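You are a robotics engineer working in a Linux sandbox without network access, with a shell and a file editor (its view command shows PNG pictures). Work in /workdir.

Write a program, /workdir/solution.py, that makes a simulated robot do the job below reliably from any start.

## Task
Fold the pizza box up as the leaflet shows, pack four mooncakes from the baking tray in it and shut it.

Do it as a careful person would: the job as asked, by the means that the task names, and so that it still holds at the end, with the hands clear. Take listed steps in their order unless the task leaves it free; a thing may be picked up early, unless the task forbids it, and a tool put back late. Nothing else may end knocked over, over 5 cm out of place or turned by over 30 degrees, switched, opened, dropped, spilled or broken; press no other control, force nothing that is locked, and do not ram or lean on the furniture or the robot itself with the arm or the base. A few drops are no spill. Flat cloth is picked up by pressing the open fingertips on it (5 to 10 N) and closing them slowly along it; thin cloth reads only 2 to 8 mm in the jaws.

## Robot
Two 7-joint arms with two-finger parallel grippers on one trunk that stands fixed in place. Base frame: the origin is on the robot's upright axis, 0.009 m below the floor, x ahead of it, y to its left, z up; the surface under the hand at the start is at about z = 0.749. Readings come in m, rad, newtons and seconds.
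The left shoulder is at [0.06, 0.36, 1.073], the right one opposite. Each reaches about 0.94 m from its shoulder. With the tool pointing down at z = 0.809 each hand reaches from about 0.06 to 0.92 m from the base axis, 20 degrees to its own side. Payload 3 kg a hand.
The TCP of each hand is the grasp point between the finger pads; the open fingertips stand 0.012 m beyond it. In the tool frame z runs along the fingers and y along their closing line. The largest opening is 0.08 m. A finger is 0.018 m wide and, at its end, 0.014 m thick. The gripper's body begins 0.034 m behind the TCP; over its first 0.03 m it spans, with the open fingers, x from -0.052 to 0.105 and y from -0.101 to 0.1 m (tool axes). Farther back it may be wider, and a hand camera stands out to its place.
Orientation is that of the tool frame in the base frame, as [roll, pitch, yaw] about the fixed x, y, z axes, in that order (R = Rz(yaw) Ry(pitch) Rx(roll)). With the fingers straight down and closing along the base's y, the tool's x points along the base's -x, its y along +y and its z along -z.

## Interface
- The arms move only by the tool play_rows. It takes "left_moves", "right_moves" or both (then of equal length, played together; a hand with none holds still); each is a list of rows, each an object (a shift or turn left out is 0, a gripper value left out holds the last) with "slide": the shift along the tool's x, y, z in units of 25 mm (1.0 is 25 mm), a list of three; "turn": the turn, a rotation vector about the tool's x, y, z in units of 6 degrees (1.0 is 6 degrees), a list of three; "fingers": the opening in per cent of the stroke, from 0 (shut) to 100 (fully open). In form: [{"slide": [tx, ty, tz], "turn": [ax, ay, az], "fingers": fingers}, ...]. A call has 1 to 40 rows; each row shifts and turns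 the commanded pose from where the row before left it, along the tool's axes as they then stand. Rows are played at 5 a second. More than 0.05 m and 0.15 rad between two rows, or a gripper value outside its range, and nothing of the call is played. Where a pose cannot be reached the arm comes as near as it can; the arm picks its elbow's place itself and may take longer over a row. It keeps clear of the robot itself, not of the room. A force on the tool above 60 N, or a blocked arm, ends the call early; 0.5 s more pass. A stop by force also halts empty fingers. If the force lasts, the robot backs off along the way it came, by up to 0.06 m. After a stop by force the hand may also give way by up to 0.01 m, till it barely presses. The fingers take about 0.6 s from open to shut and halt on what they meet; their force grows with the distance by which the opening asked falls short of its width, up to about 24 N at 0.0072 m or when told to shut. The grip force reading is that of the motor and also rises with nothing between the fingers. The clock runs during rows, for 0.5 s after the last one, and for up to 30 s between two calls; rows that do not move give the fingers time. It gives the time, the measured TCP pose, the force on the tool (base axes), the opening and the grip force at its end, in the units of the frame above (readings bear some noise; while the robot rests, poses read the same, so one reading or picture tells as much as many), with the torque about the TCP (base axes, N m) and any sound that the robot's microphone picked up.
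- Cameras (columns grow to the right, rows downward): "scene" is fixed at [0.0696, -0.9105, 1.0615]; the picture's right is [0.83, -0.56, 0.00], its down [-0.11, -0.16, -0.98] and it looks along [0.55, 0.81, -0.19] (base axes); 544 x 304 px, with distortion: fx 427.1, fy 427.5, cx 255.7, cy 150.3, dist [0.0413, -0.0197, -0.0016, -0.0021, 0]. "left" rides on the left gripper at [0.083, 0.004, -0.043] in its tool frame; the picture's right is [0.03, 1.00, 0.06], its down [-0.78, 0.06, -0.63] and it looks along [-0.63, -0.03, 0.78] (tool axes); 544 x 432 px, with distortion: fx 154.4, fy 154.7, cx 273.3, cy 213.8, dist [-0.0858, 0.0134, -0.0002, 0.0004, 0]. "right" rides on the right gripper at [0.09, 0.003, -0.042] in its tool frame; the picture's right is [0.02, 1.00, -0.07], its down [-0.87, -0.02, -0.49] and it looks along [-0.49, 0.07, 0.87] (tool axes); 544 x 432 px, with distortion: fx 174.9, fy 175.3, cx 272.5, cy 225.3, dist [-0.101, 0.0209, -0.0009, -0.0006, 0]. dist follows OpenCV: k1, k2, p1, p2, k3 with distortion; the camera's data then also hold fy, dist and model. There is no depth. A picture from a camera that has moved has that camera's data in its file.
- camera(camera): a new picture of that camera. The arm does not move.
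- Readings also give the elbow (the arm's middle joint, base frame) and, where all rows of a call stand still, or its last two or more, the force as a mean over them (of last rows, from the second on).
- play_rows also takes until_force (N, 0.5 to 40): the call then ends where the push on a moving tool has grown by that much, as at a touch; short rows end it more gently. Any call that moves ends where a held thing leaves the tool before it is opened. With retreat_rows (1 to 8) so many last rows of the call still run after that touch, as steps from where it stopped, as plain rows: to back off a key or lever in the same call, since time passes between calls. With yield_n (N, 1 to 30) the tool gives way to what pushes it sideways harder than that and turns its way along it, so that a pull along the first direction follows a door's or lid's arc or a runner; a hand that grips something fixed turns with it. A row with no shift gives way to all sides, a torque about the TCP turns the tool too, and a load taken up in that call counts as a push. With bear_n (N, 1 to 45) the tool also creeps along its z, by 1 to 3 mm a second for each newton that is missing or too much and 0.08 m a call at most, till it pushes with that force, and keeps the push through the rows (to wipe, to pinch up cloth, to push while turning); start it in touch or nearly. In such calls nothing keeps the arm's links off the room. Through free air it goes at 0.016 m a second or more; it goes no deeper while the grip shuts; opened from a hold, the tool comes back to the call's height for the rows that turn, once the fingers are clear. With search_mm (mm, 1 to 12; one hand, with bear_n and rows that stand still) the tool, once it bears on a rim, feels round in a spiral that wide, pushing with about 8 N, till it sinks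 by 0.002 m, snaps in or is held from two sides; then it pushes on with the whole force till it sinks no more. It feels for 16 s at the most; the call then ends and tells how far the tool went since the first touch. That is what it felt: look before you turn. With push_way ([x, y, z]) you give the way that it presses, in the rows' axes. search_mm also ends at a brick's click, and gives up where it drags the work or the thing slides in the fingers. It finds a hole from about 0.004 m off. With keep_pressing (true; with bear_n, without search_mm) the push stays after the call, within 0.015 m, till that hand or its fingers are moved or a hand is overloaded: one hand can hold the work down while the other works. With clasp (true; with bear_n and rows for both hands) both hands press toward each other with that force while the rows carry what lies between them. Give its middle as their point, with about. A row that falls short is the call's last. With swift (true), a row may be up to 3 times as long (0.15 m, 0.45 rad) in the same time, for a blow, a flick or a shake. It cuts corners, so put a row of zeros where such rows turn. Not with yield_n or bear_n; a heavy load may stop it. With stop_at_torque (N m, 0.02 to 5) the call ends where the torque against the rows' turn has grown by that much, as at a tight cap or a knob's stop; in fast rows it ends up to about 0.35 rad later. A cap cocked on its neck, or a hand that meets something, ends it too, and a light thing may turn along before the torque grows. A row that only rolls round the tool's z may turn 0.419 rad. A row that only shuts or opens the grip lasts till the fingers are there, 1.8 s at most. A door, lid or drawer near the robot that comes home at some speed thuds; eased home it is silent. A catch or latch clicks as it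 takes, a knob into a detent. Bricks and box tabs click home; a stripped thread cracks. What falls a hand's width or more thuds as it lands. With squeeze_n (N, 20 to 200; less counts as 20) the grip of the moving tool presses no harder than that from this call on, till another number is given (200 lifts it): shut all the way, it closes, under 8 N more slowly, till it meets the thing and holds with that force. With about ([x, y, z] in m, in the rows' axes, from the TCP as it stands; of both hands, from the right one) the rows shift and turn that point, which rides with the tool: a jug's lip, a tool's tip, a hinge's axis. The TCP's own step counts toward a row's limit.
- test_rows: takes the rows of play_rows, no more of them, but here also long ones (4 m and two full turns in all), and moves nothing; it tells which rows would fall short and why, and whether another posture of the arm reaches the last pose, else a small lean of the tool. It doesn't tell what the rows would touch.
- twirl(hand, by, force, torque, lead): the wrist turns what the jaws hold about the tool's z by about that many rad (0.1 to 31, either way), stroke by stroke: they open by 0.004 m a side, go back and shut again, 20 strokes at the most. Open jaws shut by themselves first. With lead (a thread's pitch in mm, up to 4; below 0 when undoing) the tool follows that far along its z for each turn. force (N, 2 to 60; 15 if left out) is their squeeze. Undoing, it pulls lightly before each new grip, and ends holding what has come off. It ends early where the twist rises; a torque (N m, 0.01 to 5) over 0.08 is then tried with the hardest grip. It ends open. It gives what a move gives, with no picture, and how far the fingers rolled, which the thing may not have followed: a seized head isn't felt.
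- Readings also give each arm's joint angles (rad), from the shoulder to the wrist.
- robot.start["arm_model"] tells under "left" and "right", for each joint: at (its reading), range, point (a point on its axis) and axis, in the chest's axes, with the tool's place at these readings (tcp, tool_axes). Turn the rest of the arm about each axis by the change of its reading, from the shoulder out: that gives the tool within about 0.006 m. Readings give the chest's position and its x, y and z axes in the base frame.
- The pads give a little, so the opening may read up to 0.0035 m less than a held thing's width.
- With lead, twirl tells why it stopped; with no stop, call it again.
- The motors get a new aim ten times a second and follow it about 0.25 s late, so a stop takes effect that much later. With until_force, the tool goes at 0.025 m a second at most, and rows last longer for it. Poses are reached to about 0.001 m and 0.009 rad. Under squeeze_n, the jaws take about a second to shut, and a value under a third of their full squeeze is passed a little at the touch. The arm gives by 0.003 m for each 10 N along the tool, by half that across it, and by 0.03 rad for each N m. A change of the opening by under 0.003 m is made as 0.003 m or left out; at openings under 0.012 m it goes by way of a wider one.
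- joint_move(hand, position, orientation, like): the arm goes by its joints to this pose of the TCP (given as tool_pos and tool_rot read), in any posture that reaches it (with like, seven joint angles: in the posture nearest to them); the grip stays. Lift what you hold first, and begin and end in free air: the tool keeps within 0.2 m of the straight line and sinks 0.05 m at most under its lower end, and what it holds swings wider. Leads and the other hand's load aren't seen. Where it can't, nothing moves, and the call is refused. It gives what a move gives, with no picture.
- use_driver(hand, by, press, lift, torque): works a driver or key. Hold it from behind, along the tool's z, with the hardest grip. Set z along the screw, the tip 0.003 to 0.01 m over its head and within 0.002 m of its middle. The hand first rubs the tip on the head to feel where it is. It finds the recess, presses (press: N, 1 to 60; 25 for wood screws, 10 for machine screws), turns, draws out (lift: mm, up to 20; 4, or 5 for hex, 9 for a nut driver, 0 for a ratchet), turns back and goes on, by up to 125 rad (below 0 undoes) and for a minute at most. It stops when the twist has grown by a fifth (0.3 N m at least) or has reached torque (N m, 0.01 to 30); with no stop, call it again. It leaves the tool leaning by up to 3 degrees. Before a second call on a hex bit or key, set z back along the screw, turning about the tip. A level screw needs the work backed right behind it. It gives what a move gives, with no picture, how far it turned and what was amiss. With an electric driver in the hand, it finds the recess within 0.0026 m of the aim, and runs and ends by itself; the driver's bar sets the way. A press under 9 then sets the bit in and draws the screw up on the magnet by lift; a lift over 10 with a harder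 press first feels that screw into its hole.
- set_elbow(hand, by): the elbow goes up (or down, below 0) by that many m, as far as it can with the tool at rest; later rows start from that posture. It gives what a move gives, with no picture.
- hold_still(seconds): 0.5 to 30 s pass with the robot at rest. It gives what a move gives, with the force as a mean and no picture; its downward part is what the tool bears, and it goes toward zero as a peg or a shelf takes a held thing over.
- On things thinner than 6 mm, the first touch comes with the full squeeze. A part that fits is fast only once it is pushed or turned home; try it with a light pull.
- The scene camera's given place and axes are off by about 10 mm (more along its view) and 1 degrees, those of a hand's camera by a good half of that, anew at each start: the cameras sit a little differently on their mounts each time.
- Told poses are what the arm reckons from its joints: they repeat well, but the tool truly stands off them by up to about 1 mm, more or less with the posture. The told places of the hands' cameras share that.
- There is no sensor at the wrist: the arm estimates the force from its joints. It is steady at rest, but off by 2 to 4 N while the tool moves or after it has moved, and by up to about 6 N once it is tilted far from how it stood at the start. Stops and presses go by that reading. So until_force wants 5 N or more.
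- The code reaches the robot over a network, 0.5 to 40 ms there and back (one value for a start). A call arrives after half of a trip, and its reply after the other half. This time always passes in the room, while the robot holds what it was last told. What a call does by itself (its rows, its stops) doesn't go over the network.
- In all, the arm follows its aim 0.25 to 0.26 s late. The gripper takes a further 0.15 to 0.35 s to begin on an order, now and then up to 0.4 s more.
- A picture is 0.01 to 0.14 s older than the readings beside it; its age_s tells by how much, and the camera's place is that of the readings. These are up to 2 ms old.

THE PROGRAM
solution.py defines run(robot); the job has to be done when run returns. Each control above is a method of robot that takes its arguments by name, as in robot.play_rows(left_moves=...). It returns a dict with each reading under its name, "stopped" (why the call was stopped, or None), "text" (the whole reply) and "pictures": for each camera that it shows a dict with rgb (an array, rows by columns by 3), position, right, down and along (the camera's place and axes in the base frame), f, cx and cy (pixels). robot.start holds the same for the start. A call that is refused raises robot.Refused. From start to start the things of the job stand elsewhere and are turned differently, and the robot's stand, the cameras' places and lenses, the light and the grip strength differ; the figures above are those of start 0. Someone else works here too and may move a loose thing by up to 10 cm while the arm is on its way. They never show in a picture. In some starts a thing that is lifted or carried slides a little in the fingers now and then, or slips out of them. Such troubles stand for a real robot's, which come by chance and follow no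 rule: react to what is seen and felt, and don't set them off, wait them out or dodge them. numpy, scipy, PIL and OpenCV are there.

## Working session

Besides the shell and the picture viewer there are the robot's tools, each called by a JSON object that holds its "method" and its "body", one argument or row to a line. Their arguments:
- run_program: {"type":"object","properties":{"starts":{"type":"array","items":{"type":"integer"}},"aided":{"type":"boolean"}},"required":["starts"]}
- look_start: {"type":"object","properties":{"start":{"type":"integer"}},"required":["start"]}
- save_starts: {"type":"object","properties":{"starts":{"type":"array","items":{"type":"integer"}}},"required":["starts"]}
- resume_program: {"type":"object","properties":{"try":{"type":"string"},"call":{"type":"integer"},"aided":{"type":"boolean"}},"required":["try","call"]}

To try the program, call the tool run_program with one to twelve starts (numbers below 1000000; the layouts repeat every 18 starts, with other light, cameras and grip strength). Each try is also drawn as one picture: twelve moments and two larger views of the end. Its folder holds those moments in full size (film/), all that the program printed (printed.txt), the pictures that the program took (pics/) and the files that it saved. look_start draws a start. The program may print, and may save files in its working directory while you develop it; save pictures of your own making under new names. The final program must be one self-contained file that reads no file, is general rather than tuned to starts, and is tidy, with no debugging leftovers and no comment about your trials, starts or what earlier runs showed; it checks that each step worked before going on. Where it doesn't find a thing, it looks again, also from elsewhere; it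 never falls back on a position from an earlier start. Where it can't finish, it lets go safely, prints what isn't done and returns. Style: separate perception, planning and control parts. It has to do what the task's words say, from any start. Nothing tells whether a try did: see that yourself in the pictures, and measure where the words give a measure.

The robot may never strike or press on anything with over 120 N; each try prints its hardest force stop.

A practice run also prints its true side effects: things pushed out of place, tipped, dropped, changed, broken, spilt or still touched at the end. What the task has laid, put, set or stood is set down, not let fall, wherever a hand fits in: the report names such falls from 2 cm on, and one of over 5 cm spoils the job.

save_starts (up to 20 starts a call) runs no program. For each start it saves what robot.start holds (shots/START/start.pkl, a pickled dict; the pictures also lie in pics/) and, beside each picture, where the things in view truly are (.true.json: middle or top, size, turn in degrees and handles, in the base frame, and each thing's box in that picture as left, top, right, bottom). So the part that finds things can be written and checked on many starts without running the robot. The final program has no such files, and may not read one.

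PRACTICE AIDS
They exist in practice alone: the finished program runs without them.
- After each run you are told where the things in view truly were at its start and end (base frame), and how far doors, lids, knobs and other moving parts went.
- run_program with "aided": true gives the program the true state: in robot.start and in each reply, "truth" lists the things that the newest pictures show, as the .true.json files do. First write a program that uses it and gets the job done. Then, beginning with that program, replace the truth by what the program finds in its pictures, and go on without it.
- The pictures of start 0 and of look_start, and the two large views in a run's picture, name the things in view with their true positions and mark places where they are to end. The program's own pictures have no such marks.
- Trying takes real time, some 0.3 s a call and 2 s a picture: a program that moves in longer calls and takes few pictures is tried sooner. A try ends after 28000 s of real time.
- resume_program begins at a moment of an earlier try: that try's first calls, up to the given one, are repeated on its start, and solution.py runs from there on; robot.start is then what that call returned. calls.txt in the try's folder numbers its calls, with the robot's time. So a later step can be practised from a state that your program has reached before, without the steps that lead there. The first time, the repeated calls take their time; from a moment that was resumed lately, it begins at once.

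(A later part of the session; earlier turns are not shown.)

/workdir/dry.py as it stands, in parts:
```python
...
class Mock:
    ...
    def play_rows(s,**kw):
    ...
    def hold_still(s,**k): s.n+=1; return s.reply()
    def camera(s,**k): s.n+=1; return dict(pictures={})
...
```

View /workdir/runs/109_start311/film.png

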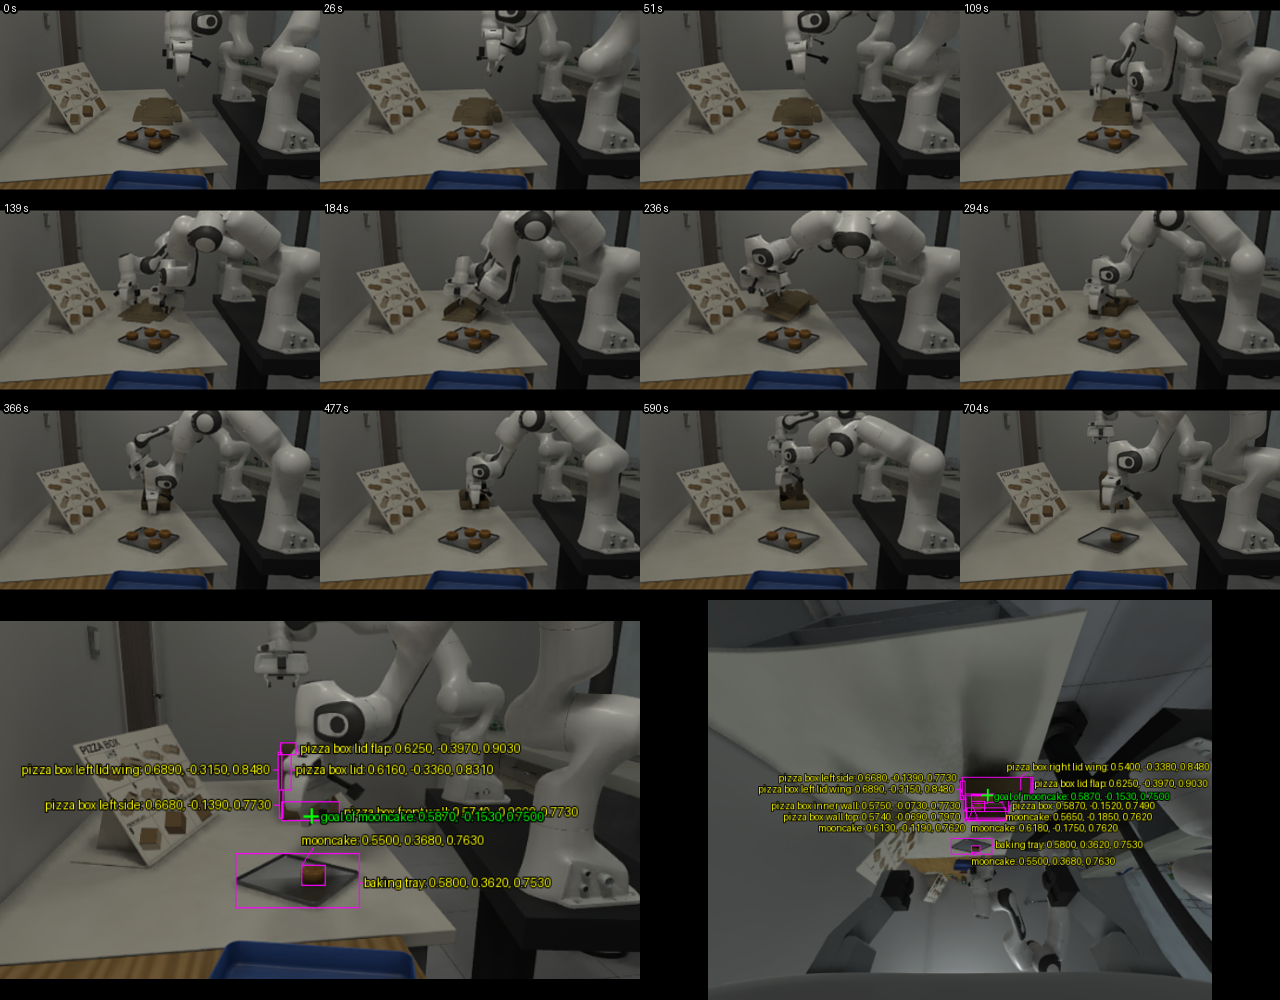

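```bash
cd /workdir && cp solution.py old/solution_109.py && cat > solution.py <<'E'
def run(robot):
    print(robot.start["text"][:1500]); print(robot.start["stopped"])
    robot.camera(camera="left")
    raise SystemError("probe")
E
cat src/dev.py; sed -n '/def cut_paths/,/^def /p' src/*.py; sed -n '/^def cake_hold/,/^def shut_lid/p' src/steps.py; sed -n '/^def choose_grip/,$p' src/planning.py; grep -n "class Failed\|class Missed\|class Stopped" -A2 src/*.py
```

```text
import pickle, base64, time
np.set_printoptions(precision=1,suppress=True,linewidth=200)
NAMES={'left side':'LS','right side':'RS','left front ear':'LFE','right front ear':'RFE','front wall':'FW','wall top':'WT','inner wall':'IW','left back ear':'LBE','right back ear':'RBE','back wall':'BW','lid':'LID','left lid wing':'LW','right lid wing':'RW','lid flap':'FL'}
MINE=dict(zip(['far side','near side','far front ear','near front ear','front','top','inner','far back ear','near back ear','back','lid','far wing','near wing','flap'],NAMES))
LOG=[]
def log(*a): LOG.append(' '.join(map(str,a))); open('log.txt','a').write(LOG[-1]+'\n')
class Spy:
    def __init__(s,robot,n0=0):
        s._r=robot; s.cakes=[]; s.n=n0; s.T={}; s.live=set(); s.k=0; s.start=robot.start; s.Refused=robot.Refused; s.last=robot.start; s._u(robot.start); s.job=None
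    def _u(s,r):
        if 'truth' in r:
            s.live=set(); s.cakes=[t for t in r['truth'] if t['name']=='mooncake']
            for t in r['truth']:
                k=t['name'].replace('pizza box ',''); s.T[k]=t; s.live.add(k)
    def __getattr__(s,name):
        f=getattr(s._r,name)
        def g(**kw):
            s.n+=1; r=f(**kw); s._u(r)
            if name=='camera':
                w=s.job and s.job.work
                pickle.dump({**r,'state':{k:v for k,v in s.last.items() if k not in('pictures','truth')},'n':s.n,'box':w and (w.box.frame,w.box.angles),'mounts':s.job.eyes.corrections},open('P%03d.pkl'%s.n,'wb'))
            elif 'left_tool_pos' in r: s.last=r
            return r
        return g
def ang(s):
    T=s.T; w=s.job.work
    if 'pizza box' not in T or not w: return ''
    b=T['pizza box']; d=apply(inverse(w.box.frame),np.array(b['centre'])*1000)
    hide='LS RS LFE RFE FW WT IW'.split() if w.box.angles['top']>80 else []
    return '#%.0f,%.0f,%.0f y%.0f t%s '%(*d,wrap(b['yaw']+90-yaw_of(w.box.frame)),b['tilt'])+' '.join(f"{v}{'' if k in s.live else '~'}{T[k]['now']:.0f}" for k,v in NAMES.items() if k in T and abs(T[k]['now'])>1.5 and v not in hide)
def show(a,h):
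    s=a.robot; B=s.job.work.box.frame if s.job.work else np.eye(4); R=B[:3,:3].T; f=lambda v,n=0:','.join(f'{x:.{n}f}' for x in v)
    ex=[l[:150] for l in a.reading['text'].split('\n') if l and not l.startswith(('time','left_','right_','chest','left joints','right joints'))]
    log(s.n,h[0],f(apply(inverse(B)@a.pose(h),TIP)),'e',f(R@a.lag(h),1),'F',f(R@a.reading[h+'_ft_force']),'w%.1f/%.1f'%(a.opening(h),a.reading[h+'_finger_force']) if 0.7<a.reading[h+'_finger_force'] and a.opening(h)>5 else 'w%.0f'%a.opening(h),ang(s),*ex)
def wrapm(cls,name,after):
    o=getattr(cls,name)
    def g(s,*a,**k):
        try: return o(s,*a,**k)
        finally: after(s,*a,**k)
    setattr(cls,name,g)
wrapm(Arms,'move',lambda s,p,*a,**k:[show(s,h) for h in p])
wrapm(Arms,'grip',lambda s,h,*a,**k:show(s,h))
wrapm(Arms,'wait',lambda s,t:t>0.6 and log(s.robot.n,'wait',ang(s.robot)))
_fit=fit_outline
def fit_outline(*a,**k):
    global FIT
    FIT=_fit(*a,**k); return FIT
def looked(w,hands,spread=(),*a,**k):
    s=w.arms.robot; log(s.n,'LOOK %.2f'%FIT[1],ang(s).split(' t')[0],*['%s=%.0f(%s)'%(NAMES[MINE[k]],FIT[0].angles[k],'%.0f'%s.T[MINE[k]]['now'] if MINE[k] in s.live else '?') for k in spread if k in MINE])
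wrapm(Bench,'look',looked)
_see=Packer._see
def see(p,views,*a):
    c=_see(p,views,*a); s=p.arms.robot; T=np.array([t['centre'] for t in s.cakes]).reshape(-1,3)*1000
    log(s.n,'CAKES',c and '%.2f D%.1f h%.1f'%(FIT[1],2*c.radius,c.height),s.cakes[:1] and s.cakes[0]['size'],len(T),'scores',*['%.2f'%x[1] for x in search_cakes(views[:1],p.table,as_golden_as(p.crust))[:5]],'err',*['%.1f'%np.linalg.norm((T-f)[:,:2],axis=1).min() for f in (c.feet if c and len(T) else ())])
    return c
Packer._see=see
_packed=Packer.packed
def packed(p,n):
    r=_packed(p,n); log('PACKED',*r); return r
Packer.packed=packed
def run(robot):
    st=pickle.loads(base64.b64decode(STATE)) if STATE else None
    spy=Spy(robot,st['n'] if st else 0)
    if st:
        job=Job.__new__(Job); spy.job=job; job.work=None; spy.T={**st['T'],**spy.T}; spy.start=spy.last=st['reading']
        job.kinematics={h:Kinematics(st['start'],h) for h in HANDS}; job.arms=Arms(spy,job.kinematics); job.arms.aim=st['aim']
        job.eyes=Eyes.__new__(Eyes); job.eyes.arms=job.arms; job.eyes.__dict__.update(st['eyes']); job.table=st['table']; job.crust=st.get('crust',0.56); job.scene=Scene(*st['scene'])
        job.work=Bench(job.arms,job.eyes,Box(*st['box'])); job.work.__dict__.update(st['work']); start=st['start']
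    else:
        job=Job(spy); spy.job=job; start={k:v for k,v in robot.start.items() if k in('arm_model','chest position','chest axes')}
    t0=time.time()
    for i,(name,stage) in enumerate(job.stages()):
        if st and i<st['i']: continue
        if i>UPTO: break
        w=job.work
        if w:
            pickle.dump(dict(i=i,n=spy.n,T=spy.T,start=start,reading={k:v for k,v in job.arms.reading.items() if k not in('pictures','truth')},aim=job.arms.aim,eyes={k:v for k,v in job.eyes.__dict__.items() if k!='arms'},table=job.table,crust=job.crust,scene=(job.scene.edges,job.scene.leaflet,job.scene.tray,job.scene.tray_half),box=(w.box.frame,w.box.angles),work={k:v for k,v in w.__dict__.items() if k not in('arms','eyes','box')}),open('mark_%d.pkl'%i,'wb'))
        log('==',i,name,spy.n,place_of(w.box.frame) if w else '')
        try: stage()
        except (Failed,robot.Refused) as e:
            log('FAILED',e); print('FAILED',i,name,e); print('\n'.join(LOG[-4:-1]))
            for c in ('left','right','scene'): spy.camera(camera=c)
            return
    print('done',LOG[-1])

_tp=Arms._take_posture
def tp(a,h,p):
    d=np.abs(p-a.joints(h)).max(); _tp(a,h,p)
    if d>0.4: log(a.robot.n,'POSTURE',h,'%.2f -> %.2f'%(d,np.abs(p-a.joints(h)).max()),'lag %.1f'%np.linalg.norm(a.lag(h)))
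Arms._take_posture=tp

_cs=cover_scores
def cover_scores(v,b,c):
    r=_cs(v,b,c)
    if len(c)==2: log('COVER',*c[0],'%.0f'%(r[0]-r[1]))
    return r
_mi=Missed.__init__
def mi(s,*a): log('MISSED',*a); _mi(s,*a)
Missed.__init__=mi
def cut_paths(start, paths, length, angle):
    """Cuts {hand: [poses]} into steps no longer than `length` and `angle`, equally many for each hand."""
    steps = {hand: [] for hand in paths}
    last = start
    for k in range(max(len(path) for path in paths.values())):
        goal = {hand: path[min(k, len(path) - 1)] for hand, path in paths.items()}
        count = 1 + int(max(max(np.linalg.norm(goal[hand][:3, 3] - last[hand][:3, 3]) / length,
                                np.linalg.norm(rotation_between(last[hand], goal[hand])) / angle) for hand in paths))
        for hand in paths:
            steps[hand] += [blend(last[hand], goal[hand], (i + 1) / count) for i in range(count)]
        last = goal
    return steps
# ---------------------------------------------------------------------------
# Planning: the steps of the leaflet
# ---------------------------------------------------------------------------

QUARTERS = (0.25, 0.5, 0.75, 1.0)


def on_arc(angle, along):
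def cake_hold(slot, z):
    return tool((*slot, z), slot_bearing(slot))


def look_inside(work, height=150.0):
    work.reach(LEFT, tool((10, 0, height), 180), FULL_OPENING)
    return work.look([LEFT], {"back": 6.0})


def visit_slots(work):
    look_inside(work)
    for slot in SLOTS:
        work.reach(LEFT, cake_hold(slot, CARD + CAKE_GRIP), 56.0)


def choose_grip(arm, scene, cakes):
    """The left hand's pose on the cake where arm and fingers have most room."""
    poses = np.array([tool(foot + (0.0, 0.0, CAKE_GRIP), bearing)
                      for foot in cakes.feet for bearing in range(40, 231, 10)])
    joints, miss = arm.solve(poses, SWIVEL[LEFT])
    middles, radii = arm.balls(joints)
    others = np.abs(apply(inverse(poses), cakes.feet)[..., :2])
    gaps = np.linalg.norm((np.abs(others - (0.0, cakes.radius + 12.5)) - (9.0, 8.0)).clip(0), axis=2) - cakes.radius
    gaps[others.max(axis=2) < 1.0] = np.inf
    rooms = np.array([(arm.margin(joints) - miss) / 16.0, (scene.clearance(middles) - radii).min(axis=1) / 25.0,
                      gaps.min(axis=1) / 12.0])
    return poses[(((1.0 - rooms).clip(0) ** 2).sum(axis=0) + 0.0005 * np.abs(yaw_of(poses) % 360 - 160)).argmin()]


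def shut_lid(work):
src/geometry.py:18:class Failed(Exception):
src/geometry.py-19-    """A step could not be done."""
src/geometry.py-20-
--
src/geometry.py:22:class Stopped(Failed):
src/geometry.py-23-    """The robot ended a move early."""
src/geometry.py-24-
--
src/geometry.py:26:class Missed(Failed):
src/geometry.py-27-    """A step has not had its effect, and the hands stand so that it can be begun anew."""
src/geometry.py-28-
```

{"method": "resume_program", "body": {
  "try": "109_start311",
  "call": 406,
  "aided": true
}}

```text
start 311: the program crashed; ended at 689 s after 1 calls; force stops 0; side effects: mooncake was let fall 4 cm into its place; picture: runs/110_start311/film.png
truly, at the start (base frame, m): pizza box middle [0.557, 0.0, 0.749], turned -179.0 degrees; mooncake middle [0.578, 0.317, 0.763], turned -34.0 degrees; pizza box inside top [0.557, -0.001, 0.75], turned -179.0 degrees; mooncake middle [0.552, 0.43, 0.763], turned 82.0 degrees; mooncake middle [0.515, 0.331, 0.763], turned -74.0 degrees; mooncake middle [0.651, 0.358, 0.763], turned 170.0 degrees; pizza box right side middle [0.451, -0.002, 0.749], turned to 0.0 degrees (shut 90.0, open 0.0); pizza box right back ear middle [0.453, -0.112, 0.749], turned to 0.0 degrees (shut 90.0, open 0.0); pizza box back wall middle [0.559, -0.11, 0.749], turned to -0.0 degrees (shut 90.0, open 0.0); baking tray middle [0.579, 0.363, 0.753], turned -120.0 degrees; pizza box right front ear middle [0.449, 0.111, 0.749], turned to -0.0 degrees (shut 90.0, open 0.0); pizza box right lid wing middle [0.465, -0.221, 0.749], turned to 0.0 degrees (shut 90.0, open 0.0); pizza box front wall middle [0.554, 0.111, 0.749], turned to -0.0 degrees (shut 90.0, open 0.0); pizza box lid middle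 [0.561, -0.216, 0.749], turned to 0.0 degrees (shut 90.0, open 0.0); pizza box left side middle [0.662, 0.003, 0.749], turned to 0.0 degrees (shut 90.0, open 0.0); pizza box left back ear middle [0.664, -0.108, 0.749], turned to 0.0 degrees (shut 90.0, open 0.0)
truly, at the end (base frame, m): pizza box middle [0.587, -0.152, 0.749], turned -171.0 degrees; pizza box inside top [0.587, -0.153, 0.75], turned -171.0 degrees; mooncake middle [0.549, 0.369, 0.763], turned 80.0 degrees; baking tray middle [0.58, 0.362, 0.753], turned -120.0 degrees; pizza box lid flap middle [0.625, -0.397, 0.903], turned to 52.3 degrees (shut 90.0, open 0.0); pizza box left lid wing middle [0.689, -0.315, 0.848], turned to 94.5 degrees (shut 90.0, open 0.0); pizza box lid middle [0.616, -0.336, 0.831], turned to -0.1 degrees (shut 90.0, open 0.0); pizza box front wall middle [0.574, -0.066, 0.773], turned to 89.4 degrees (shut 90.0, open 0.0); pizza box wall top middle [0.574, -0.069, 0.797], turned to 89.0 degrees (shut 90.0, open 0.0); pizza box inner wall middle [0.575, -0.073, 0.773], turned to 90.2 degrees (shut 90.0, open 0.0); pizza box back wall middle [0.603, -0.256, 0.764], turned to 39.7 degrees (shut 90.0, open 0.0); pizza box left back ear middle [0.654, -0.226, 0.773], turned to 88.2 degrees (shut 90.0, open 0.0); pizza box right back ear middle [0.547, -0.243, 0.772], turned to 87.4 degrees (shut 90.0, open 0.0); pizza box left side middle [0.668, -0.139, 0.773], turned to 89.1 degrees (shut 90.0, open 0.0)
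truly, parts that move: pizza box right side turns from 90 (shut) to 0 (open) degrees: 0 at the start, 0 to 139 on the way, 90.7 at the end; pizza box right back ear turns from 90 (shut) to 0 (open) degrees: 0 at the start, -6.6 to 158.2 on the way, 87.4 at the end; pizza box back wall turns from 90 (shut) to 0 (open) degrees: -0 at the start, -0.4 to 40.1 on the way, 39.7 at the end; pizza box right front ear turns from 90 (shut) to 0 (open) degrees: -0 at the start, -6.4 to 140.6 on the way, 89.6 at the end; pizza box right lid wing turns from 90 (shut) to 0 (open) degrees: 0 at the start, 0 to 158.4 on the way, 94 at the end; pizza box front wall turns from 90 (shut) to 0 (open) degrees: -0 at the start, -0 to 90.7 on the way, 89.4 at the end; pizza box lid turns from 90 (shut) to 0 (open) degrees: 0 at the start, -4.5 to 8.3 on the way, -0.1 at the end; pizza box left side turns from 90 (shut) to 0 (open) degrees: 0 at the start, 0 to 97.4 on the way, 89.1 at the end
time: 689.2
left_tool_pos: [0.5483, 0.2795, 0.8086]
left_tool_rot: [3.138, 0.002, 2.7]
left_ft_force: [0.0, 0.1, 1.3]
left_ft_torque: [-0.15, 0.02, -0.06]
left_gripper_width: 0.0476
left_finger_force: 0.1
left_joint angles: [-0.717, 0.532, 0.794, 2.353, -0.792, 0.536, 0.276]
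left_elbow: [0.2571, 0.4541, 1.3158]
right_tool_pos: [0.699, -0.5309, 1.0185]
right_tool_rot: [3.14, 0.346, -1.414]
right_ft_force: [0.8, 0.6, 1.8]
right_ft_torque: [-0.02, 0.16, 0.01]
right_gripper_width: 0.0799
right_finger_force: 0.1
right_joint angles: [-1.051, 0.71, 0.951, 1.499, -0.244, 1.321, -1.85]
right_elbow: [0.239, -0.5369, 1.2811]
left joints allow a turn about the tool's z of: [4.189, -3.142]
chest position: [0.0001, 0.0001, 1.073]
chest axes: [[1.0, -0.0001, 0.0], [0.0001, 1.0, 0.0], [0.0, 0.0, 1.0]]
stopped in row 5 (left hand): the held thing left the tool; the commanded pose is now the measured one
stopped in row 5 (left hand): the held thing left the tool; the commanded pose is now the measured one
Traceback (most recent call last):
  File "solution.py", line 4, in run
    raise SystemError("probe")
SystemError: probe
```

```bash
cd /workdir && cat > solution.py <<'E'
def run(robot):
    r=robot.start
    for _ in range(8):
        print(r['left_tool_pos'], r['left_gripper_width'], r['left_finger_force'], r['left_ft_force'], r['stopped'])
        r=robot.hold_still(seconds=0.5)
    print([t for t in robot.camera(camera="left")['truth'] if t['name']=='mooncake'])
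    raise SystemError("probe")
E
grep -n "CAKE_GRIP\b.*=\|^SLOTS\|^TIP\|^CARD\|^WALL\|^HALF_WIDTH\|TRAY_FLOOR.*=" src/*.py; sed -n '/^def tool/,/^def /p' src/geometry.py;  sed -n '/^def slot_bearing/,/^def cake_hold/p;/^def free_slot/,/^def /p' src/steps.py
```

```text
src/geometry.py:87:TIP = (0.0, 0.0, 12.0)
src/model.py:6:CARD = 3.0
src/model.py:117:TRAY_HALF, TRAY_FLOOR = (84.0, 93.0), 4.0
src/steps.py:420:CAKE_GRIP = 9.5
src/steps.py:421:SLOTS = ((30.0, 30.0), (30.0, -30.0), (-30.0, 30.0), (-30.0, -30.0))
def tool(point, camera, lean=0.0, towards=0.0, tip=TIP):
    """Pose of a downward tool whose point `tip` lies at `point`.

    `camera` is the bearing on which the hand's camera stands out; the wrist
    leans by `lean` on the bearing `towards`.
    """
    return (shift(*point) @ turn("z", towards) @ turn("y", lean) @ turn("z", camera - towards)
            @ turn("x", 180) @ shift(*(-np.asarray(tip, float))))
def free_slot(packed):
    """The first slot that the cakes at `packed` leave free, or else the one farthest from them."""
    return max(SLOTS, key=lambda slot: min([np.linalg.norm(place - slot) for place in packed] + [54.0]))


def slot_bearing(slot):
def slot_bearing(slot):
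    """Bearing with which the fingers pass between the cakes beside a slot."""
    return 180.0 + 45.0 * np.sign(slot[0] * slot[1])


def cake_hold(slot, z):
```

{"method": "resume_program", "body": {
  "try": "109_start311",
  "call": 405,
  "aided": true
}}

```text
start 311: the program crashed; ended at 696 s after 9 calls; force stops 0; side effects: mooncake is still touched; picture: runs/111_start311/film.png
truly, at the start (base frame, m): pizza box middle [0.557, 0.0, 0.749], turned -179.0 degrees; mooncake middle [0.578, 0.317, 0.763], turned -34.0 degrees; pizza box inside top [0.557, -0.001, 0.75], turned -179.0 degrees; mooncake middle [0.552, 0.43, 0.763], turned 82.0 degrees; mooncake middle [0.515, 0.331, 0.763], turned -74.0 degrees; mooncake middle [0.651, 0.358, 0.763], turned 170.0 degrees; pizza box right side middle [0.451, -0.002, 0.749], turned to 0.0 degrees (shut 90.0, open 0.0); pizza box right back ear middle [0.453, -0.112, 0.749], turned to 0.0 degrees (shut 90.0, open 0.0); pizza box back wall middle [0.559, -0.11, 0.749], turned to -0.0 degrees (shut 90.0, open 0.0); baking tray middle [0.579, 0.363, 0.753], turned -120.0 degrees; pizza box right front ear middle [0.449, 0.111, 0.749], turned to -0.0 degrees (shut 90.0, open 0.0); pizza box right lid wing middle [0.465, -0.221, 0.749], turned to 0.0 degrees (shut 90.0, open 0.0); pizza box front wall middle [0.554, 0.111, 0.749], turned to -0.0 degrees (shut 90.0, open 0.0); pizza box lid middle [0.561, -0.216, 0.749], turned to 0.0 degrees (shut 90.0, open 0.0); pizza box left side middle [0.662, 0.003, 0.749], turned to 0.0 degrees (shut 90.0, open 0.0); pizza box left back ear middle [0.664, -0.108, 0.749], turned to 0.0 degrees (shut 90.0, open 0.0)
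truly, at the end (base frame, m): pizza box middle [0.587, -0.152, 0.749], turned -171.0 degrees; pizza box inside top [0.587, -0.153, 0.75], turned -171.0 degrees; mooncake middle [0.552, 0.43, 0.798], turned 82.0 degrees; baking tray middle [0.579, 0.363, 0.753], turned -120.0 degrees; pizza box lid flap middle [0.625, -0.397, 0.903], turned to 52.3 degrees (shut 90.0, open 0.0); pizza box left lid wing middle [0.689, -0.315, 0.848], turned to 94.5 degrees (shut 90.0, open 0.0); pizza box lid middle [0.616, -0.336, 0.831], turned to -0.1 degrees (shut 90.0, open 0.0); blue tray middle [0.536, 0.782, 0.768], turned -94.0 degrees; pizza box back wall middle [0.603, -0.256, 0.764], turned to 39.7 degrees (shut 90.0, open 0.0); pizza box left back ear middle [0.654, -0.226, 0.773], turned to 88.2 degrees (shut 90.0, open 0.0)
truly, parts that move: pizza box right side turns from 90 (shut) to 0 (open) degrees: 0 at the start, 0 to 139 on the way, 90.7 at the end; pizza box right back ear turns from 90 (shut) to 0 (open) degrees: 0 at the start, -6.6 to 158.2 on the way, 87.4 at the end; pizza box back wall turns from 90 (shut) to 0 (open) degrees: -0 at the start, -0.4 to 40.1 on the way, 39.7 at the end; pizza box right front ear turns from 90 (shut) to 0 (open) degrees: -0 at the start, -6.4 to 140.6 on the way, 89.6 at the end; pizza box right lid wing turns from 90 (shut) to 0 (open) degrees: 0 at the start, 0 to 158.4 on the way, 94 at the end; pizza box front wall turns from 90 (shut) to 0 (open) degrees: -0 at the start, -0 to 90.7 on the way, 89.4 at the end; pizza box lid turns from 90 (shut) to 0 (open) degrees: 0 at the start, -4.5 to 8.3 on the way, -0.1 at the end; pizza box left side turns from 90 (shut) to 0 (open) degrees: 0 at the start, 0 to 97.4 on the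 way, 89.1 at the end
[0.5536, 0.4298, 0.8082] 0.0479 2.0 [0.7, 1.1, -1.6] None
[0.5538, 0.4297, 0.8082] 0.0479 1.9 [0.7, 0.9, -1.4] None
[0.5538, 0.4297, 0.8082] 0.0479 2.0 [0.7, 0.9, -1.3] None
[0.5538, 0.4297, 0.8082] 0.0479 1.9 [0.7, 0.9, -1.4] None
[0.5538, 0.4297, 0.8082] 0.0479 2.2 [0.7, 1.0, -1.4] None
[0.5538, 0.4297, 0.8082] 0.0479 2.6 [0.7, 0.9, -1.3] None
[0.5538, 0.4297, 0.8082] 0.0479 1.7 [0.7, 0.9, -1.4] None
[0.5538, 0.4297, 0.8082] 0.0479 2.3 [0.7, 0.9, -1.3] None
[{'name': 'mooncake', 'centre': [0.618, -0.175, 0.762], 'size': [0.051, 0.051, 0.024], 'yaw': -90.0, 'tilt': 0, 'foot_top_z': [0.75, 0.774]}, {'name': 'mooncake', 'centre': [0.565, -0.185, 0.762], 'size': [0.051, 0.051, 0.024], 'yaw': 63.0, 'tilt': 0, 'foot_top_z': [0.75, 0.774]}, {'name': 'mooncake', 'centre': [0.613, -0.119, 0.762], 'size': [0.051, 0.051, 0.024], 'yaw': -131.0, 'tilt': 0, 'foot_top_z': [0.75, 0.774]}, {'name': 'mooncake', 'centre': [0.552, 0.43, 0.798], 'size': [0.051, 0.051, 0.024], 'yaw': 82.0, 'tilt': 0, 'foot_top_z': [0.787, 0.81]}]
Traceback (most recent call last):
  File "solution.py", line 7, in run
    raise SystemError("probe")
SystemError: probe
```

```bash
cd /workdir && for d in runs/106_* runs/108_* runs/103_*; do echo -n "$d: "; sed -n '/== 12 /,/== 13 /p' $d/log.txt | grep -o "w[0-9.]*/[0-9.]*\|PACKED" | sed 's/w[0-9.]*\///; s/PACKED/|/' | tr '\n' ' '; echo; done; sed -n '/== 12 /,/== 13 /p' runs/108_start212/log.txt | sed 's/[A-Z]*~-\?[0-9]* \?//g; s/#.* t0//' | head -40 | cut -c1-150; sed -n 1,30p src/model.py
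```

```text
runs/106_start208: | 1.0 1.3 1.7 3.5 2.8 3.3 3.2 3.2 | 4.5 3.9 4.5 4.1 3.9 | 1.9 2.6 2.9 2.2 2.6 | 2.1 2.3 2.2 1.5 2.5 | 
runs/106_start210: | 1.9 1.8 1.8 2.4 1.9 | 2.1 2.1 2.0 2.3 2.0 | 1.9 1.7 2.0 1.3 1.7 | 1.5 3.1 2.7 3.0 2.5 2.8 | 
runs/106_start211: | 1.3 2.8 2.2 2.6 3.1 2.0 | 2.7 2.5 2.0 2.8 2.9 | 2.0 1.9 | 2.2 2.0 1.8 2.1 2.5 | 1.6 2.2 1.8 2.3 2.3 | 
runs/106_start212: | 2.2 2.2 2.5 2.6 2.7 | 3.3 3.5 3.1 3.5 3.8 | 2.3 2.4 2.2 2.6 2.1 | 3.8 3.4 4.0 3.3 3.6 | 
runs/106_start213: | 1.4 1.6 1.7 1.3 1.9 | 2.5 2.1 2.1 2.3 2.0 | 1.7 2.3 1.7 1.9 2.9 | 1.4 2.0 1.8 2.1 2.0 | 
runs/106_start214: | 4.1 3.8 3.5 4.3 4.0 | 0.9 3.4 4.3 3.9 4.0 3.8 | 1.2 3.7 3.9 2.9 3.4 3.9 | 2.3 2.2 2.6 1.5 2.5 | 
runs/106_start215: | 1.4 1.4 1.3 1.3 1.7 1.6 | 1.4 1.5 1.2 1.4 2.0 1.2 | 3.6 3.3 3.5 3.3 3.1 | 2.4 2.3 2.3 2.0 2.5 | 
runs/106_start216: | 1.3 2.0 1.4 1.4 2.0 | 1.1 4.5 4.5 4.5 4.6 4.7 | 1.3 2.3 2.6 2.7 2.3 2.5 | 3.6 3.5 3.8 3.3 3.7 | 
runs/106_start217: | 1.3 1.7 2.3 2.8 2.0 2.0 | 3.2 2.5 2.3 2.6 2.8 | 1.8 2.3 1.7 1.8 2.2 2.3 | 2.9 3.0 3.1 2.8 3.2 | 
runs/108_start211: | 1.2 1.8 1.5 2.4 1.9 1.8 | 1.9 1.8 1.9 2.2 2.1 | 1.9 1.9 1.8 1.7 2.1 | 2.0 1.2 2.1 1.7 1.6 | 
runs/108_start212: | 2.9 2.8 2.6 2.1 2.3 | 3.8 3.3 2.9 3.5 3.9 | 2.3 2.4 2.6 2.2 3.2 | 2.1 2.0 2.2 2.3 2.7 | 
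runs/103_start74: | 1.4 3.9 3.8 4.0 3.8 3.5 | 2.0 1.9 | 2.4 2.0 1.9 2.7 2.1 | 2.5 2.6 2.6 2.3 2.4 | 3.1 2.7 | 2.8 3.2 3.3 3.3 2.5 | 
runs/103_start75: | 1.6 1.4 1.3 1.7 1.1 | 1.9 1.5 2.0 2.5 1.5 1.6 2.2 | 1.2 2.3 1.9 2.3 2.0 2.2 2.7 2.2 | 2.4 3.4 2.8 2.7 2.4 | 
runs/103_start77: | 0.8 1.7 2.1 1.9 1.4 1.9 | 2.0 2.6 2.5 2.1 1.8 | 2.1 1.9 2.3 1.8 1.5 | 1.7 1.4 1.5 1.5 1.4 | 
runs/103_start78: | 1.6 2.0 1.8 1.2 1.5 2.2 | 2.0 2.0 2.2 2.2 2.2 | 2.3 2.7 2.3 3.1 2.8 | 1.2 2.8 3.0 3.0 3.2 3.5 | 
runs/103_start79: | 7.0 7.1 6.9 6.8 7.3 | 2.6 2.5 2.5 2.6 2.0 | 3.9 2.8 3.0 3.1 3.5 | 3.2 3.1 3.0 3.2 3.0 | 
runs/103_start80: | 1.4 1.6 0.9 1.7 1.9 | 1.3 1.5 2.1 1.6 1.8 2.6 | 2.5 2.7 3.2 3.1 3.1 | 2.2 2.2 2.1 2.6 2.1 | 
== 12 pack the cakes 279 [ 562.9 -177.   -78.9]
280 l -83,8,13 e -0.0,-0.1,1.3 F -2,-0,-1 w30  LBE87 RBE87 BW39 
281 l -83,8,121 e -0.8,-0.6,-0.6 F -0,-1,0 w30  LBE87 RBE87 FL53
282 l 10,0,149 e -0.1,0.5,-0.9 F -2,1,-1 w80  LBE87 RBE87 BW39 
284 LOOK 0.98 #0,-0,1 y-0 BW=38(39)
PACKED
285 l -317,123,153 e -0.5,0.2,-0.2 F -0,-0,-0 w80  LW94 RW94 FL53
287 POSTURE left 0.45 -> 0.01 lag 0.5
288 CAKES 0.74 D48.0 h22.0 [0.051, 0.051, 0.023] 4 scores 0.78 0.75 0.75 0.73 0.22 err 1.4 1.2 2.0 0.9
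289 l -325,96,106 e 0.1,-0.6,-0.0 F -2,1,-0 w80  LW94 RW94 FL53
292 l -294,96,94 e -0.1,0.2,0.1 F -1,-0,-0 w80  LW94 RW94 FL53
294 CAKES 0.78 D50.6 h18.9 [0.051, 0.051, 0.023] 4 scores 0.78 0.75 0.75 0.73 0.22 err 0.5 0.7 1.6 0.8
295 l -289,37,88 e -0.1,-0.4,-0.4 F -1,-0,-1 w62  LW94 FL53
297 l -289,38,49 e -0.0,0.3,-0.5 F -1,-1,-2 w62  LW94 FL53
298 CAKES 0.67 D50.6 h18.9 [0.051, 0.051, 0.023] 4 scores 0.56 0.54 0.50 0.26 0.16 err 1.4 0.8 2.5
299 l -289,38,13 e -0.5,0.1,-0.4 F -1,0,-0 w62  LW94 FL53
300 l -289,38,13 e -0.4,0.0,-0.5 F -1,0,-0 w58  LW94 FL53
301 l -289,38,13 e -0.4,0.0,-0.5 F -1,1,-0 w62  LW94 FL53
302 l -289,38,13 e -0.5,0.1,-0.4 F -1,1,-0 w50.5/2.9  LW94 FL53
307 l -289,37,49 e -0.4,-0.8,-0.4 F -1,1,-3 w50.5/2.8  LW94 FL53
308 l -140,30,48 e 0.2,0.1,-0.0 F -2,0,-1 w50.5/2.6  LBE87 FL53
310 LOOK 0.90 #0,1,1 y-1 BW=38(?)
311 l 30,30,70 e -0.1,-0.1,0.1 F -3,-1,-1 w50.5/2.1  LBE87 RBE87 BW39 
316 l 29,30,13 e -0.7,0.0,-0.2 F -1,1,-1 w50.5/2.3  LBE87 RBE87 BW39 
317 l 29,30,13 e -0.7,-0.1,-0.1 F -1,1,-0 w59  LBE87 RBE87 BW39 
318 l 29,30,88 e -0.5,0.1,0.3 F -1,-0,-0 w59  LBE87 RBE87 BW39 LW94 
319 l 10,-0,151 e -0.5,-0.2,0.2 F -0,-1,-2 w80  LBE87 RBE87 BW39 
321 LOOK 0.99 #0,0,1 y-0 BW=38(39)
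PACKED [32.5 29.7]
322 l -317,122,153 e 0.4,-0.3,0.1 F -1,-0,-1 w80  LW94 RW94 FL53
324 POSTURE left 0.44 -> 0.01 lag 0.3
325 CAKES 0.78 D50.6 h18.9 [0.051, 0.051, 0.023] 4 scores 0.78 0.75 0.73 0.57 0.22 err 0.6 0.9 0.7
326 l -399,53,89 e 0.8,-0.3,0.2 F -1,0,0 w62  LW94 RW94 FL53
328 l -399,52,49 e 0.4,-0.7,-0.5 F -1,-0,1 w62  LW94 RW94 FL53
329 CAKES 0.82 D50.6 h18.9 [0.051, 0.051, 0.023] 4 scores 0.58 0.53 0.36 0.26 0.24 err 1.1 4.3
330 l -398,52,14 e 0.3,-0.6,0.2 F -1,-0,-0 w62  LW94 RW94 FL53
331 l -398,53,14 e 0.2,-0.4,0.1 F -1,-0,-0 w58  LW94 RW94 FL53
332 l -398,53,14 e 0.2,-0.4,0.1 F -1,-0,-0 w63  LW94 RW94 FL53
333 l -398,53,14 e 0.2,-0.4,0.1 F -1,-0,-0 w50.2/3.8  LW94 RW94 FL53
338 l -398,53,49 e 0.3,-0.4,-0.2 F -2,0,-2 w50.2/3.3  LW94 RW94 FL53
# ---------------------------------------------------------------------------
# The box.  Its frame lies on the table under the middle of its floor, with
# x toward the lid and y away from the robot.
# ---------------------------------------------------------------------------

CARD = 3.0
SKIN = CARD / 2
HALF_LENGTH, HALF_WIDTH, WALL = 86.6, 81.6, 48.0
EAR_ROOT, WALL_TOP = 83.2, 6.9
LID_ROOT = HALF_LENGTH + WALL
LID_LENGTH, LID_HALF_WIDTH = 163.9, 77.0
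LID_END = LID_ROOT + LID_LENGTH
FAR, NEAR = 1, -1
SIDE_NAME = {FAR: "far", NEAR: "near"}


def strip(x0, half0, x1, half1):
    return [(x0, half0), (x1, half1), (x1, -half1), (x0, -half0)]


def cut_panels():
    """name: (parent, a point of the crease, bearing across the crease, outline on the flat blank)."""
    inner = -LID_ROOT - WALL_TOP
    panels = {
        "floor": (None, (0, 0), 0, strip(-HALF_LENGTH, HALF_WIDTH, HALF_LENGTH, HALF_WIDTH)),
        "front": ("floor", (-HALF_LENGTH, 0), 180, strip(-HALF_LENGTH, 82, -LID_ROOT, 82)),
        "top": ("front", (-LID_ROOT, 0), 180, strip(-LID_ROOT, 79, inner, 79)),
        "inner": ("top", (inner, 0), 180, strip(inner, 78, -188, 76)),
        "back": ("floor", (HALF_LENGTH, 0), 0, strip(HALF_LENGTH, 82, LID_ROOT, 82)),
        "lid": ("back", (LID_ROOT, 0), 0, strip(LID_ROOT, LID_HALF_WIDTH, LID_END, LID_HALF_WIDTH)),
```

```bash
cd /workdir && sed -n '/== 12 /,/== 13 /p' runs/103_start79/log.txt | sed 's/[A-Z]*~-\?[0-9]* \?//g; s/#.* t0//; s/ e .* w/ w/; s/  .*//' | grep -v "w80\|POSTURE\|LOOK" | head -34 | cut -c1-110; cat > solution.py <<'E'
import numpy as np
from scipy.spatial.transform import Rotation as R
def run(robot):
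    r=robot.start
    M=R.from_euler('xyz',r['left_tool_rot']).as_matrix()
    for k in range(3):
        r=robot.play_rows(left_moves=[{'slide':(M.T@np.array([0,-10,0])/25).tolist()}]*8)
        print(r['time'],r['left_tool_pos'], r['left_gripper_width'], r['left_finger_force'], r['left_ft_force'], r['stopped'])
        if r['stopped']: break
    print([t for t in robot.camera(camera="left")['truth'] if t['name']=='mooncake'][-1])
    raise SystemError("probe")
E
```

```text
== 12 pack the cakes 276 [ 577.
277 l -81,9,12 w30
278 l -81,10,121 w30
PACKED
285 CAKES 0.76 D48.0 h22.0 [0.048, 0.048, 0.022] 4 scores 0.84 0.82 0.81 0.81 0.21 err 0.5 0.5 2.1 1.7
291 CAKES 0.70 D47.3 h19.5 [0.048, 0.048, 0.022] 4 scores 0.84 0.82 0.81 0.81 0.21 err 1.2 0.3 1.1 1.7
292 l -372,46,88 w58
294 l -370,46,50 w58
295 CAKES 0.80 D47.3 h19.5 [0.048, 0.048, 0.022] 4 scores 0.77 0.64 0.59 0.47 0.27 err 1.4 1.0 0.6 1.0
296 l -372,46,14 w58
297 l -371,46,14 w54
298 l -371,46,14 w58
299 l -371,46,14 w47.1/7.0
304 l -372,46,49 w47.1/7.1
305 l -141,31,49 w47.1/6.9
308 l 30,29,70 w47.1/6.8
313 l 29,30,13 w47.1/7.3
314 l 29,30,12 w56
315 l 30,30,87 w56
PACKED [24.8 27.4]
322 CAKES 0.75 D47.3 h19.5 [0.048, 0.048, 0.022] 4 scores 0.81 0.80 0.80 0.57 0.23 err 2.8 0.7 0.4
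323 l -425,-23,89 w58
325 l -425,-23,50 w58
326 CAKES 0.90 D47.3 h19.5 [0.048, 0.048, 0.022] 4 scores 0.64 0.50 0.42 0.27 0.23 err 1.0 0.7 3.1
327 l -427,-22,13 w58
328 l -427,-22,13 w54
329 l -427,-22,13 w58
330 l -427,-22,13 w47.5/2.6
335 l -427,-22,50 w47.5/2.5
336 l -141,-29,48 w47.5/2.5
340 l 29,-30,70 w47.5/2.6
345 l 29,-30,13 w47.5/2.0
346 l 29,-30,13 w57
347 l 29,-30,87 w57
```

{"method": "resume_program", "body": {
  "try": "109_start311",
  "call": 405,
  "aided": true
}}

```text
start 311: the program crashed; ended at 689 s after 2 calls; force stops 0; side effects: mooncake was let fall 4 cm into its place; picture: runs/112_start311/film.png
truly, at the start (base frame, m): pizza box middle [0.557, 0.0, 0.749], turned -179.0 degrees; mooncake middle [0.578, 0.317, 0.763], turned -34.0 degrees; pizza box inside top [0.557, -0.001, 0.75], turned -179.0 degrees; mooncake middle [0.552, 0.43, 0.763], turned 82.0 degrees; mooncake middle [0.515, 0.331, 0.763], turned -74.0 degrees; mooncake middle [0.651, 0.358, 0.763], turned 170.0 degrees; pizza box right side middle [0.451, -0.002, 0.749], turned to 0.0 degrees (shut 90.0, open 0.0); pizza box right back ear middle [0.453, -0.112, 0.749], turned to 0.0 degrees (shut 90.0, open 0.0); pizza box back wall middle [0.559, -0.11, 0.749], turned to -0.0 degrees (shut 90.0, open 0.0); baking tray middle [0.579, 0.363, 0.753], turned -120.0 degrees; pizza box right front ear middle [0.449, 0.111, 0.749], turned to -0.0 degrees (shut 90.0, open 0.0); pizza box right lid wing middle [0.465, -0.221, 0.749], turned to 0.0 degrees (shut 90.0, open 0.0); pizza box front wall middle [0.554, 0.111, 0.749], turned to -0.0 degrees (shut 90.0, open 0.0); pizza box lid middle [0.561, -0.216, 0.749], turned to 0.0 degrees (shut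 90.0, open 0.0); pizza box left side middle [0.662, 0.003, 0.749], turned to 0.0 degrees (shut 90.0, open 0.0); pizza box left back ear middle [0.664, -0.108, 0.749], turned to 0.0 degrees (shut 90.0, open 0.0)
truly, at the end (base frame, m): pizza box middle [0.587, -0.152, 0.749], turned -171.0 degrees; pizza box inside top [0.587, -0.153, 0.75], turned -171.0 degrees; mooncake middle [0.552, 0.395, 0.763], turned 81.0 degrees; baking tray middle [0.579, 0.363, 0.753], turned -120.0 degrees; pizza box lid flap middle [0.625, -0.397, 0.903], turned to 52.3 degrees (shut 90.0, open 0.0); pizza box left lid wing middle [0.689, -0.315, 0.848], turned to 94.5 degrees (shut 90.0, open 0.0); pizza box lid middle [0.616, -0.336, 0.831], turned to -0.1 degrees (shut 90.0, open 0.0); pizza box back wall middle [0.603, -0.256, 0.764], turned to 39.7 degrees (shut 90.0, open 0.0); pizza box left back ear middle [0.654, -0.226, 0.773], turned to 88.2 degrees (shut 90.0, open 0.0); blue tray middle [0.536, 0.782, 0.768], turned -94.0 degrees; pizza box front wall middle [0.574, -0.066, 0.773], turned to 89.4 degrees (shut 90.0, open 0.0); pizza box wall top middle [0.574, -0.069, 0.797], turned to 89.0 degrees (shut 90.0, open 0.0); pizza box inner wall middle [0.575, -0.073, 0.773], turned to 90.2 degrees (shut 90.0, open 0.0)
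truly, parts that move: pizza box right side turns from 90 (shut) to 0 (open) degrees: 0 at the start, 0 to 0 on the way, 0 at the end; pizza box right back ear turns from 90 (shut) to 0 (open) degrees: 0 at the start, 0 to 0 on the way, 0 at the end; pizza box back wall turns from 90 (shut) to 0 (open) degrees: -0 at the start, -0 to 39.7 on the way, 39.7 at the end; pizza box right front ear turns from 90 (shut) to 0 (open) degrees: -0 at the start, -0 to -0 on the way, -0 at the end; pizza box right lid wing turns from 90 (shut) to 0 (open) degrees: 0 at the start, 0 to 0 on the way, 0 at the end; pizza box front wall turns from 90 (shut) to 0 (open) degrees: -0 at the start, -0 to 89.4 on the way, 89.4 at the end; pizza box lid turns from 90 (shut) to 0 (open) degrees: 0 at the start, -0.1 to 0 on the way, -0.1 at the end; pizza box left side turns from 90 (shut) to 0 (open) degrees: 0 at the start, 0 to 0 on the way, 0 at the end
689.4 [0.5546, 0.3689, 0.8091] 0.0476 0.1 [-0.2, 0.7, 0.5] stopped in row 7 (left hand): the held thing left the tool; the commanded pose is now the measured one
{'name': 'mooncake', 'centre': [0.552, 0.395, 0.763], 'size': [0.051, 0.051, 0.024], 'yaw': 81.0, 'tilt': 0, 'foot_top_z': [0.751, 0.775]}
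Traceback (most recent call last):
  File "solution.py", line 11, in run
    raise SystemError("probe")
SystemError: probe
```

```bash
cd /workdir && grep -n "guide\|holding" src/*.py | grep -v "^src/dev"; grep -h "held thing" runs/10[368]_*/log.txt | cut -c1-40 | head -20; sed -n '/^class Cakes/,$p' src/model.py; sed -n '/^class Scene/,/^class Work/p' src/planning.py; sed -n '/^def search_cakes/,/^def search_tray/p' src/perception.py
```

```text
src/control.py:16:        self.holding = dict.fromkeys(HANDS, False)
src/control.py:60:            if short and (not brushed or self.holding[brushed[2]] and self.opening(brushed[2]) < 1.5):
src/control.py:64:    def grip(self, hand, opening, holding=False):
src/control.py:66:        self.holding[hand] = holding
src/control.py:80:        self.grip(hand, width - round(width - gap) + 0.33, holding=True)
src/control.py:142:                  for shape in gripper_shapes(arms.pose(each), arms.opening(each), arms.holding[each])]
src/control.py:166:        """Takes a new measure of the box; a hand that holds it goes on holding it where it does."""
src/control.py:193:    def guide(self, hand, gap):
src/control.py:199:        super().guide(hand, gap)
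src/control.py:202:        self.arms.grip(hand, 0.0, holding=True)
src/job.py:138:                if arms.holding[hand]:
src/planning.py:110:def gripper_shapes(pose, opening, holding=False):
src/planning.py:115:    if holding:
src/planning.py:183:    def guide(self, hand, gap):
src/steps.py:240:        work.guide(LEFT, 9.0)
300 l -494,13,13 e 0.0,0.0,0.0 F -0,-1,1
308 l -494,13,13 e 0.0,0.0,0.0 F -0,-0,1
338 l -470,73,13 e 0.0,0.0,0.0 F 0,0,2 w
164 l -84,10,13 e 0.0,0.0,0.0 F -1,1,0 w
312 l -264,336,14 e 0.0,0.0,0.0 F 1,1,1 
340 l -228,268,13 e 0.0,0.0,0.0 F 1,1,-0
406 l -331,205,13 e 0.0,0.0,0.0 F -1,-0,
322 l -341,195,14 e 0.0,0.0,0.0 F -1,1,2
330 l -341,195,14 e 0.0,0.0,0.0 F -1,1,2
298 l -408,219,14 e 0.0,0.0,0.0 F 0,-0,-
327 l -288,162,13 e 0.0,0.0,0.0 F 1,-1,-
396 l -399,117,14 e 0.0,0.0,0.0 F 0,-2,-
195 l -84,10,13 e 0.0,0.0,0.0 F 0,-1,-2 
427 l -140,30,49 e 0.0,0.0,0.0 F -2,-0,-
337 l -273,-162,13 e 0.0,0.0,0.0 F 0,-0,
368 l -170,-190,13 e 0.0,0.0,0.0 F -1,0,
400 l -255,-231,13 e 0.0,0.0,0.0 F 0,0,1
410 l -446,186,14 e 0.0,0.0,0.0 F 0,2,1 
317 l -379,73,14 e 0.0,0.0,0.0 F -2,-0,2
347 l -326,188,14 e 0.0,0.0,0.0 F -1,-3,
class Cakes:
    """Equal upright cylinders, by the middles of their feet."""

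    warmth = (0.5, 1.05)
    RIM = np.array([(cos(angle), sin(angle), 0.0) for angle in np.arange(0.0, 360.0, 7.2)])
    through = np.array([0.0, 0.0, 1.0])

    def __init__(self, feet, radius=CAKE_RADIUS, height=CAKE_TOP - TRAY_FLOOR):
        self.feet, self.radius, self.height = np.array(feet, float), radius, height
        rims = np.tile(self.RIM, (len(feet), 1))
        self.marks = np.repeat(np.arange(len(feet)), len(self.RIM)), rims, 0.02 * np.cross(self.through, rims)

    def changed(self, change):
        """The cakes after a change of radius, height and (axis, number of a cake)."""
        moves = [[change.get((axis, number), 0.0) for axis in "xyz"] for number in range(len(self.feet))]
        return Cakes(self.feet + moves, self.radius + change.get("radius", 0.0),
                     self.height + change.get("height", 0.0))

    def carry(self, numbers, points):
        return self.feet[numbers] + points * (self.radius, self.radius, self.height)

    def slabs(self):
        return [self.carry(number, np.r_[self.RIM, self.RIM + self.through]) for number in range(len(self.feet))]
class Scene:
    """What stands round the box: the table's edges, the leaflet and the baking tray."""

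    def __init__(self, edges, leaflet, tray, tray_half):
        self.edges, self.leaflet, self.tray, self.tray_half = edges, leaflet, tray, tray_half

    def clearance(self, points):
        """Distance of points from the leaflet and from the tray with its cakes; below 0 inside them."""
        sheet = LEAFLET_HEIGHT / cos(LEAFLET_LEAN) / 2
        distances = []
        for pose, half in ((self.leaflet @ turn("y", LEAFLET_LEAN) @ shift(100, 0, sheet), (100, LEAFLET_HALF, sheet)),
                           (self.leaflet @ shift(100), (100, LEAFLET_HALF, 0.0)),
                           (self.tray @ shift(z=-100), (*(self.tray_half + 7), 100 + CAKE_TOP))):
            beyond = np.abs(apply(inverse(pose), points)) - half
            distances.append(np.linalg.norm(beyond.clip(0), axis=-1) + beyond.max(axis=-1).clip(None, 0))
        return np.min(distances, axis=0)

    def inland(self, points):
        """Distance of points from the table's edges; below 0 where they overhang."""
        return np.min([apply(inverse(edge), points)[..., 0] for edge in self.edges], axis=0)


class Work:
def search_cakes(views, table, measure, within=True):
    """Rough middles of the likeliest cakes in a part of the plan, with their scores."""
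    tops = from_above(views, table + CAKE_TOP - 5.0, measure)
    disc = [[(0.0, 0.0)]]
    score = cv2.filter2D(tops, -1, contrast(stencil(disc, 22.0), stencil(disc, 34.0))) * within
    found = []
    for _ in range(6):
        middle = PLAN[np.unravel_index(score.argmax(), score.shape)]
        found.append((middle[:2], score.max()))
        score[np.linalg.norm(PLAN - middle, axis=2) < 40.0] = -1.0
    return found


def search_batch(views, table):
    """Rough middles of the four cakes that lie together."""
    middles, scores = map(np.array, zip(*search_cakes(views, table, warmer_than(Cakes.warmth[0]))))
    near = np.linalg.norm(middles[:, None] - middles, axis=2) < 180.0
    return middles[near[(near @ scores ** 2).argmax()]][:4]


def measure_crust(view, table, middles):
    """How golden the cakes at `middles` look."""
    tops = np.array([[(*middle, table + CAKE_TOP) for middle in middles]])
    return max(0.3, np.nanmedian(view.read(cv2.blur(view.gold, (7, 7)), tops)))


def search_tray(views, table, cakes):
```

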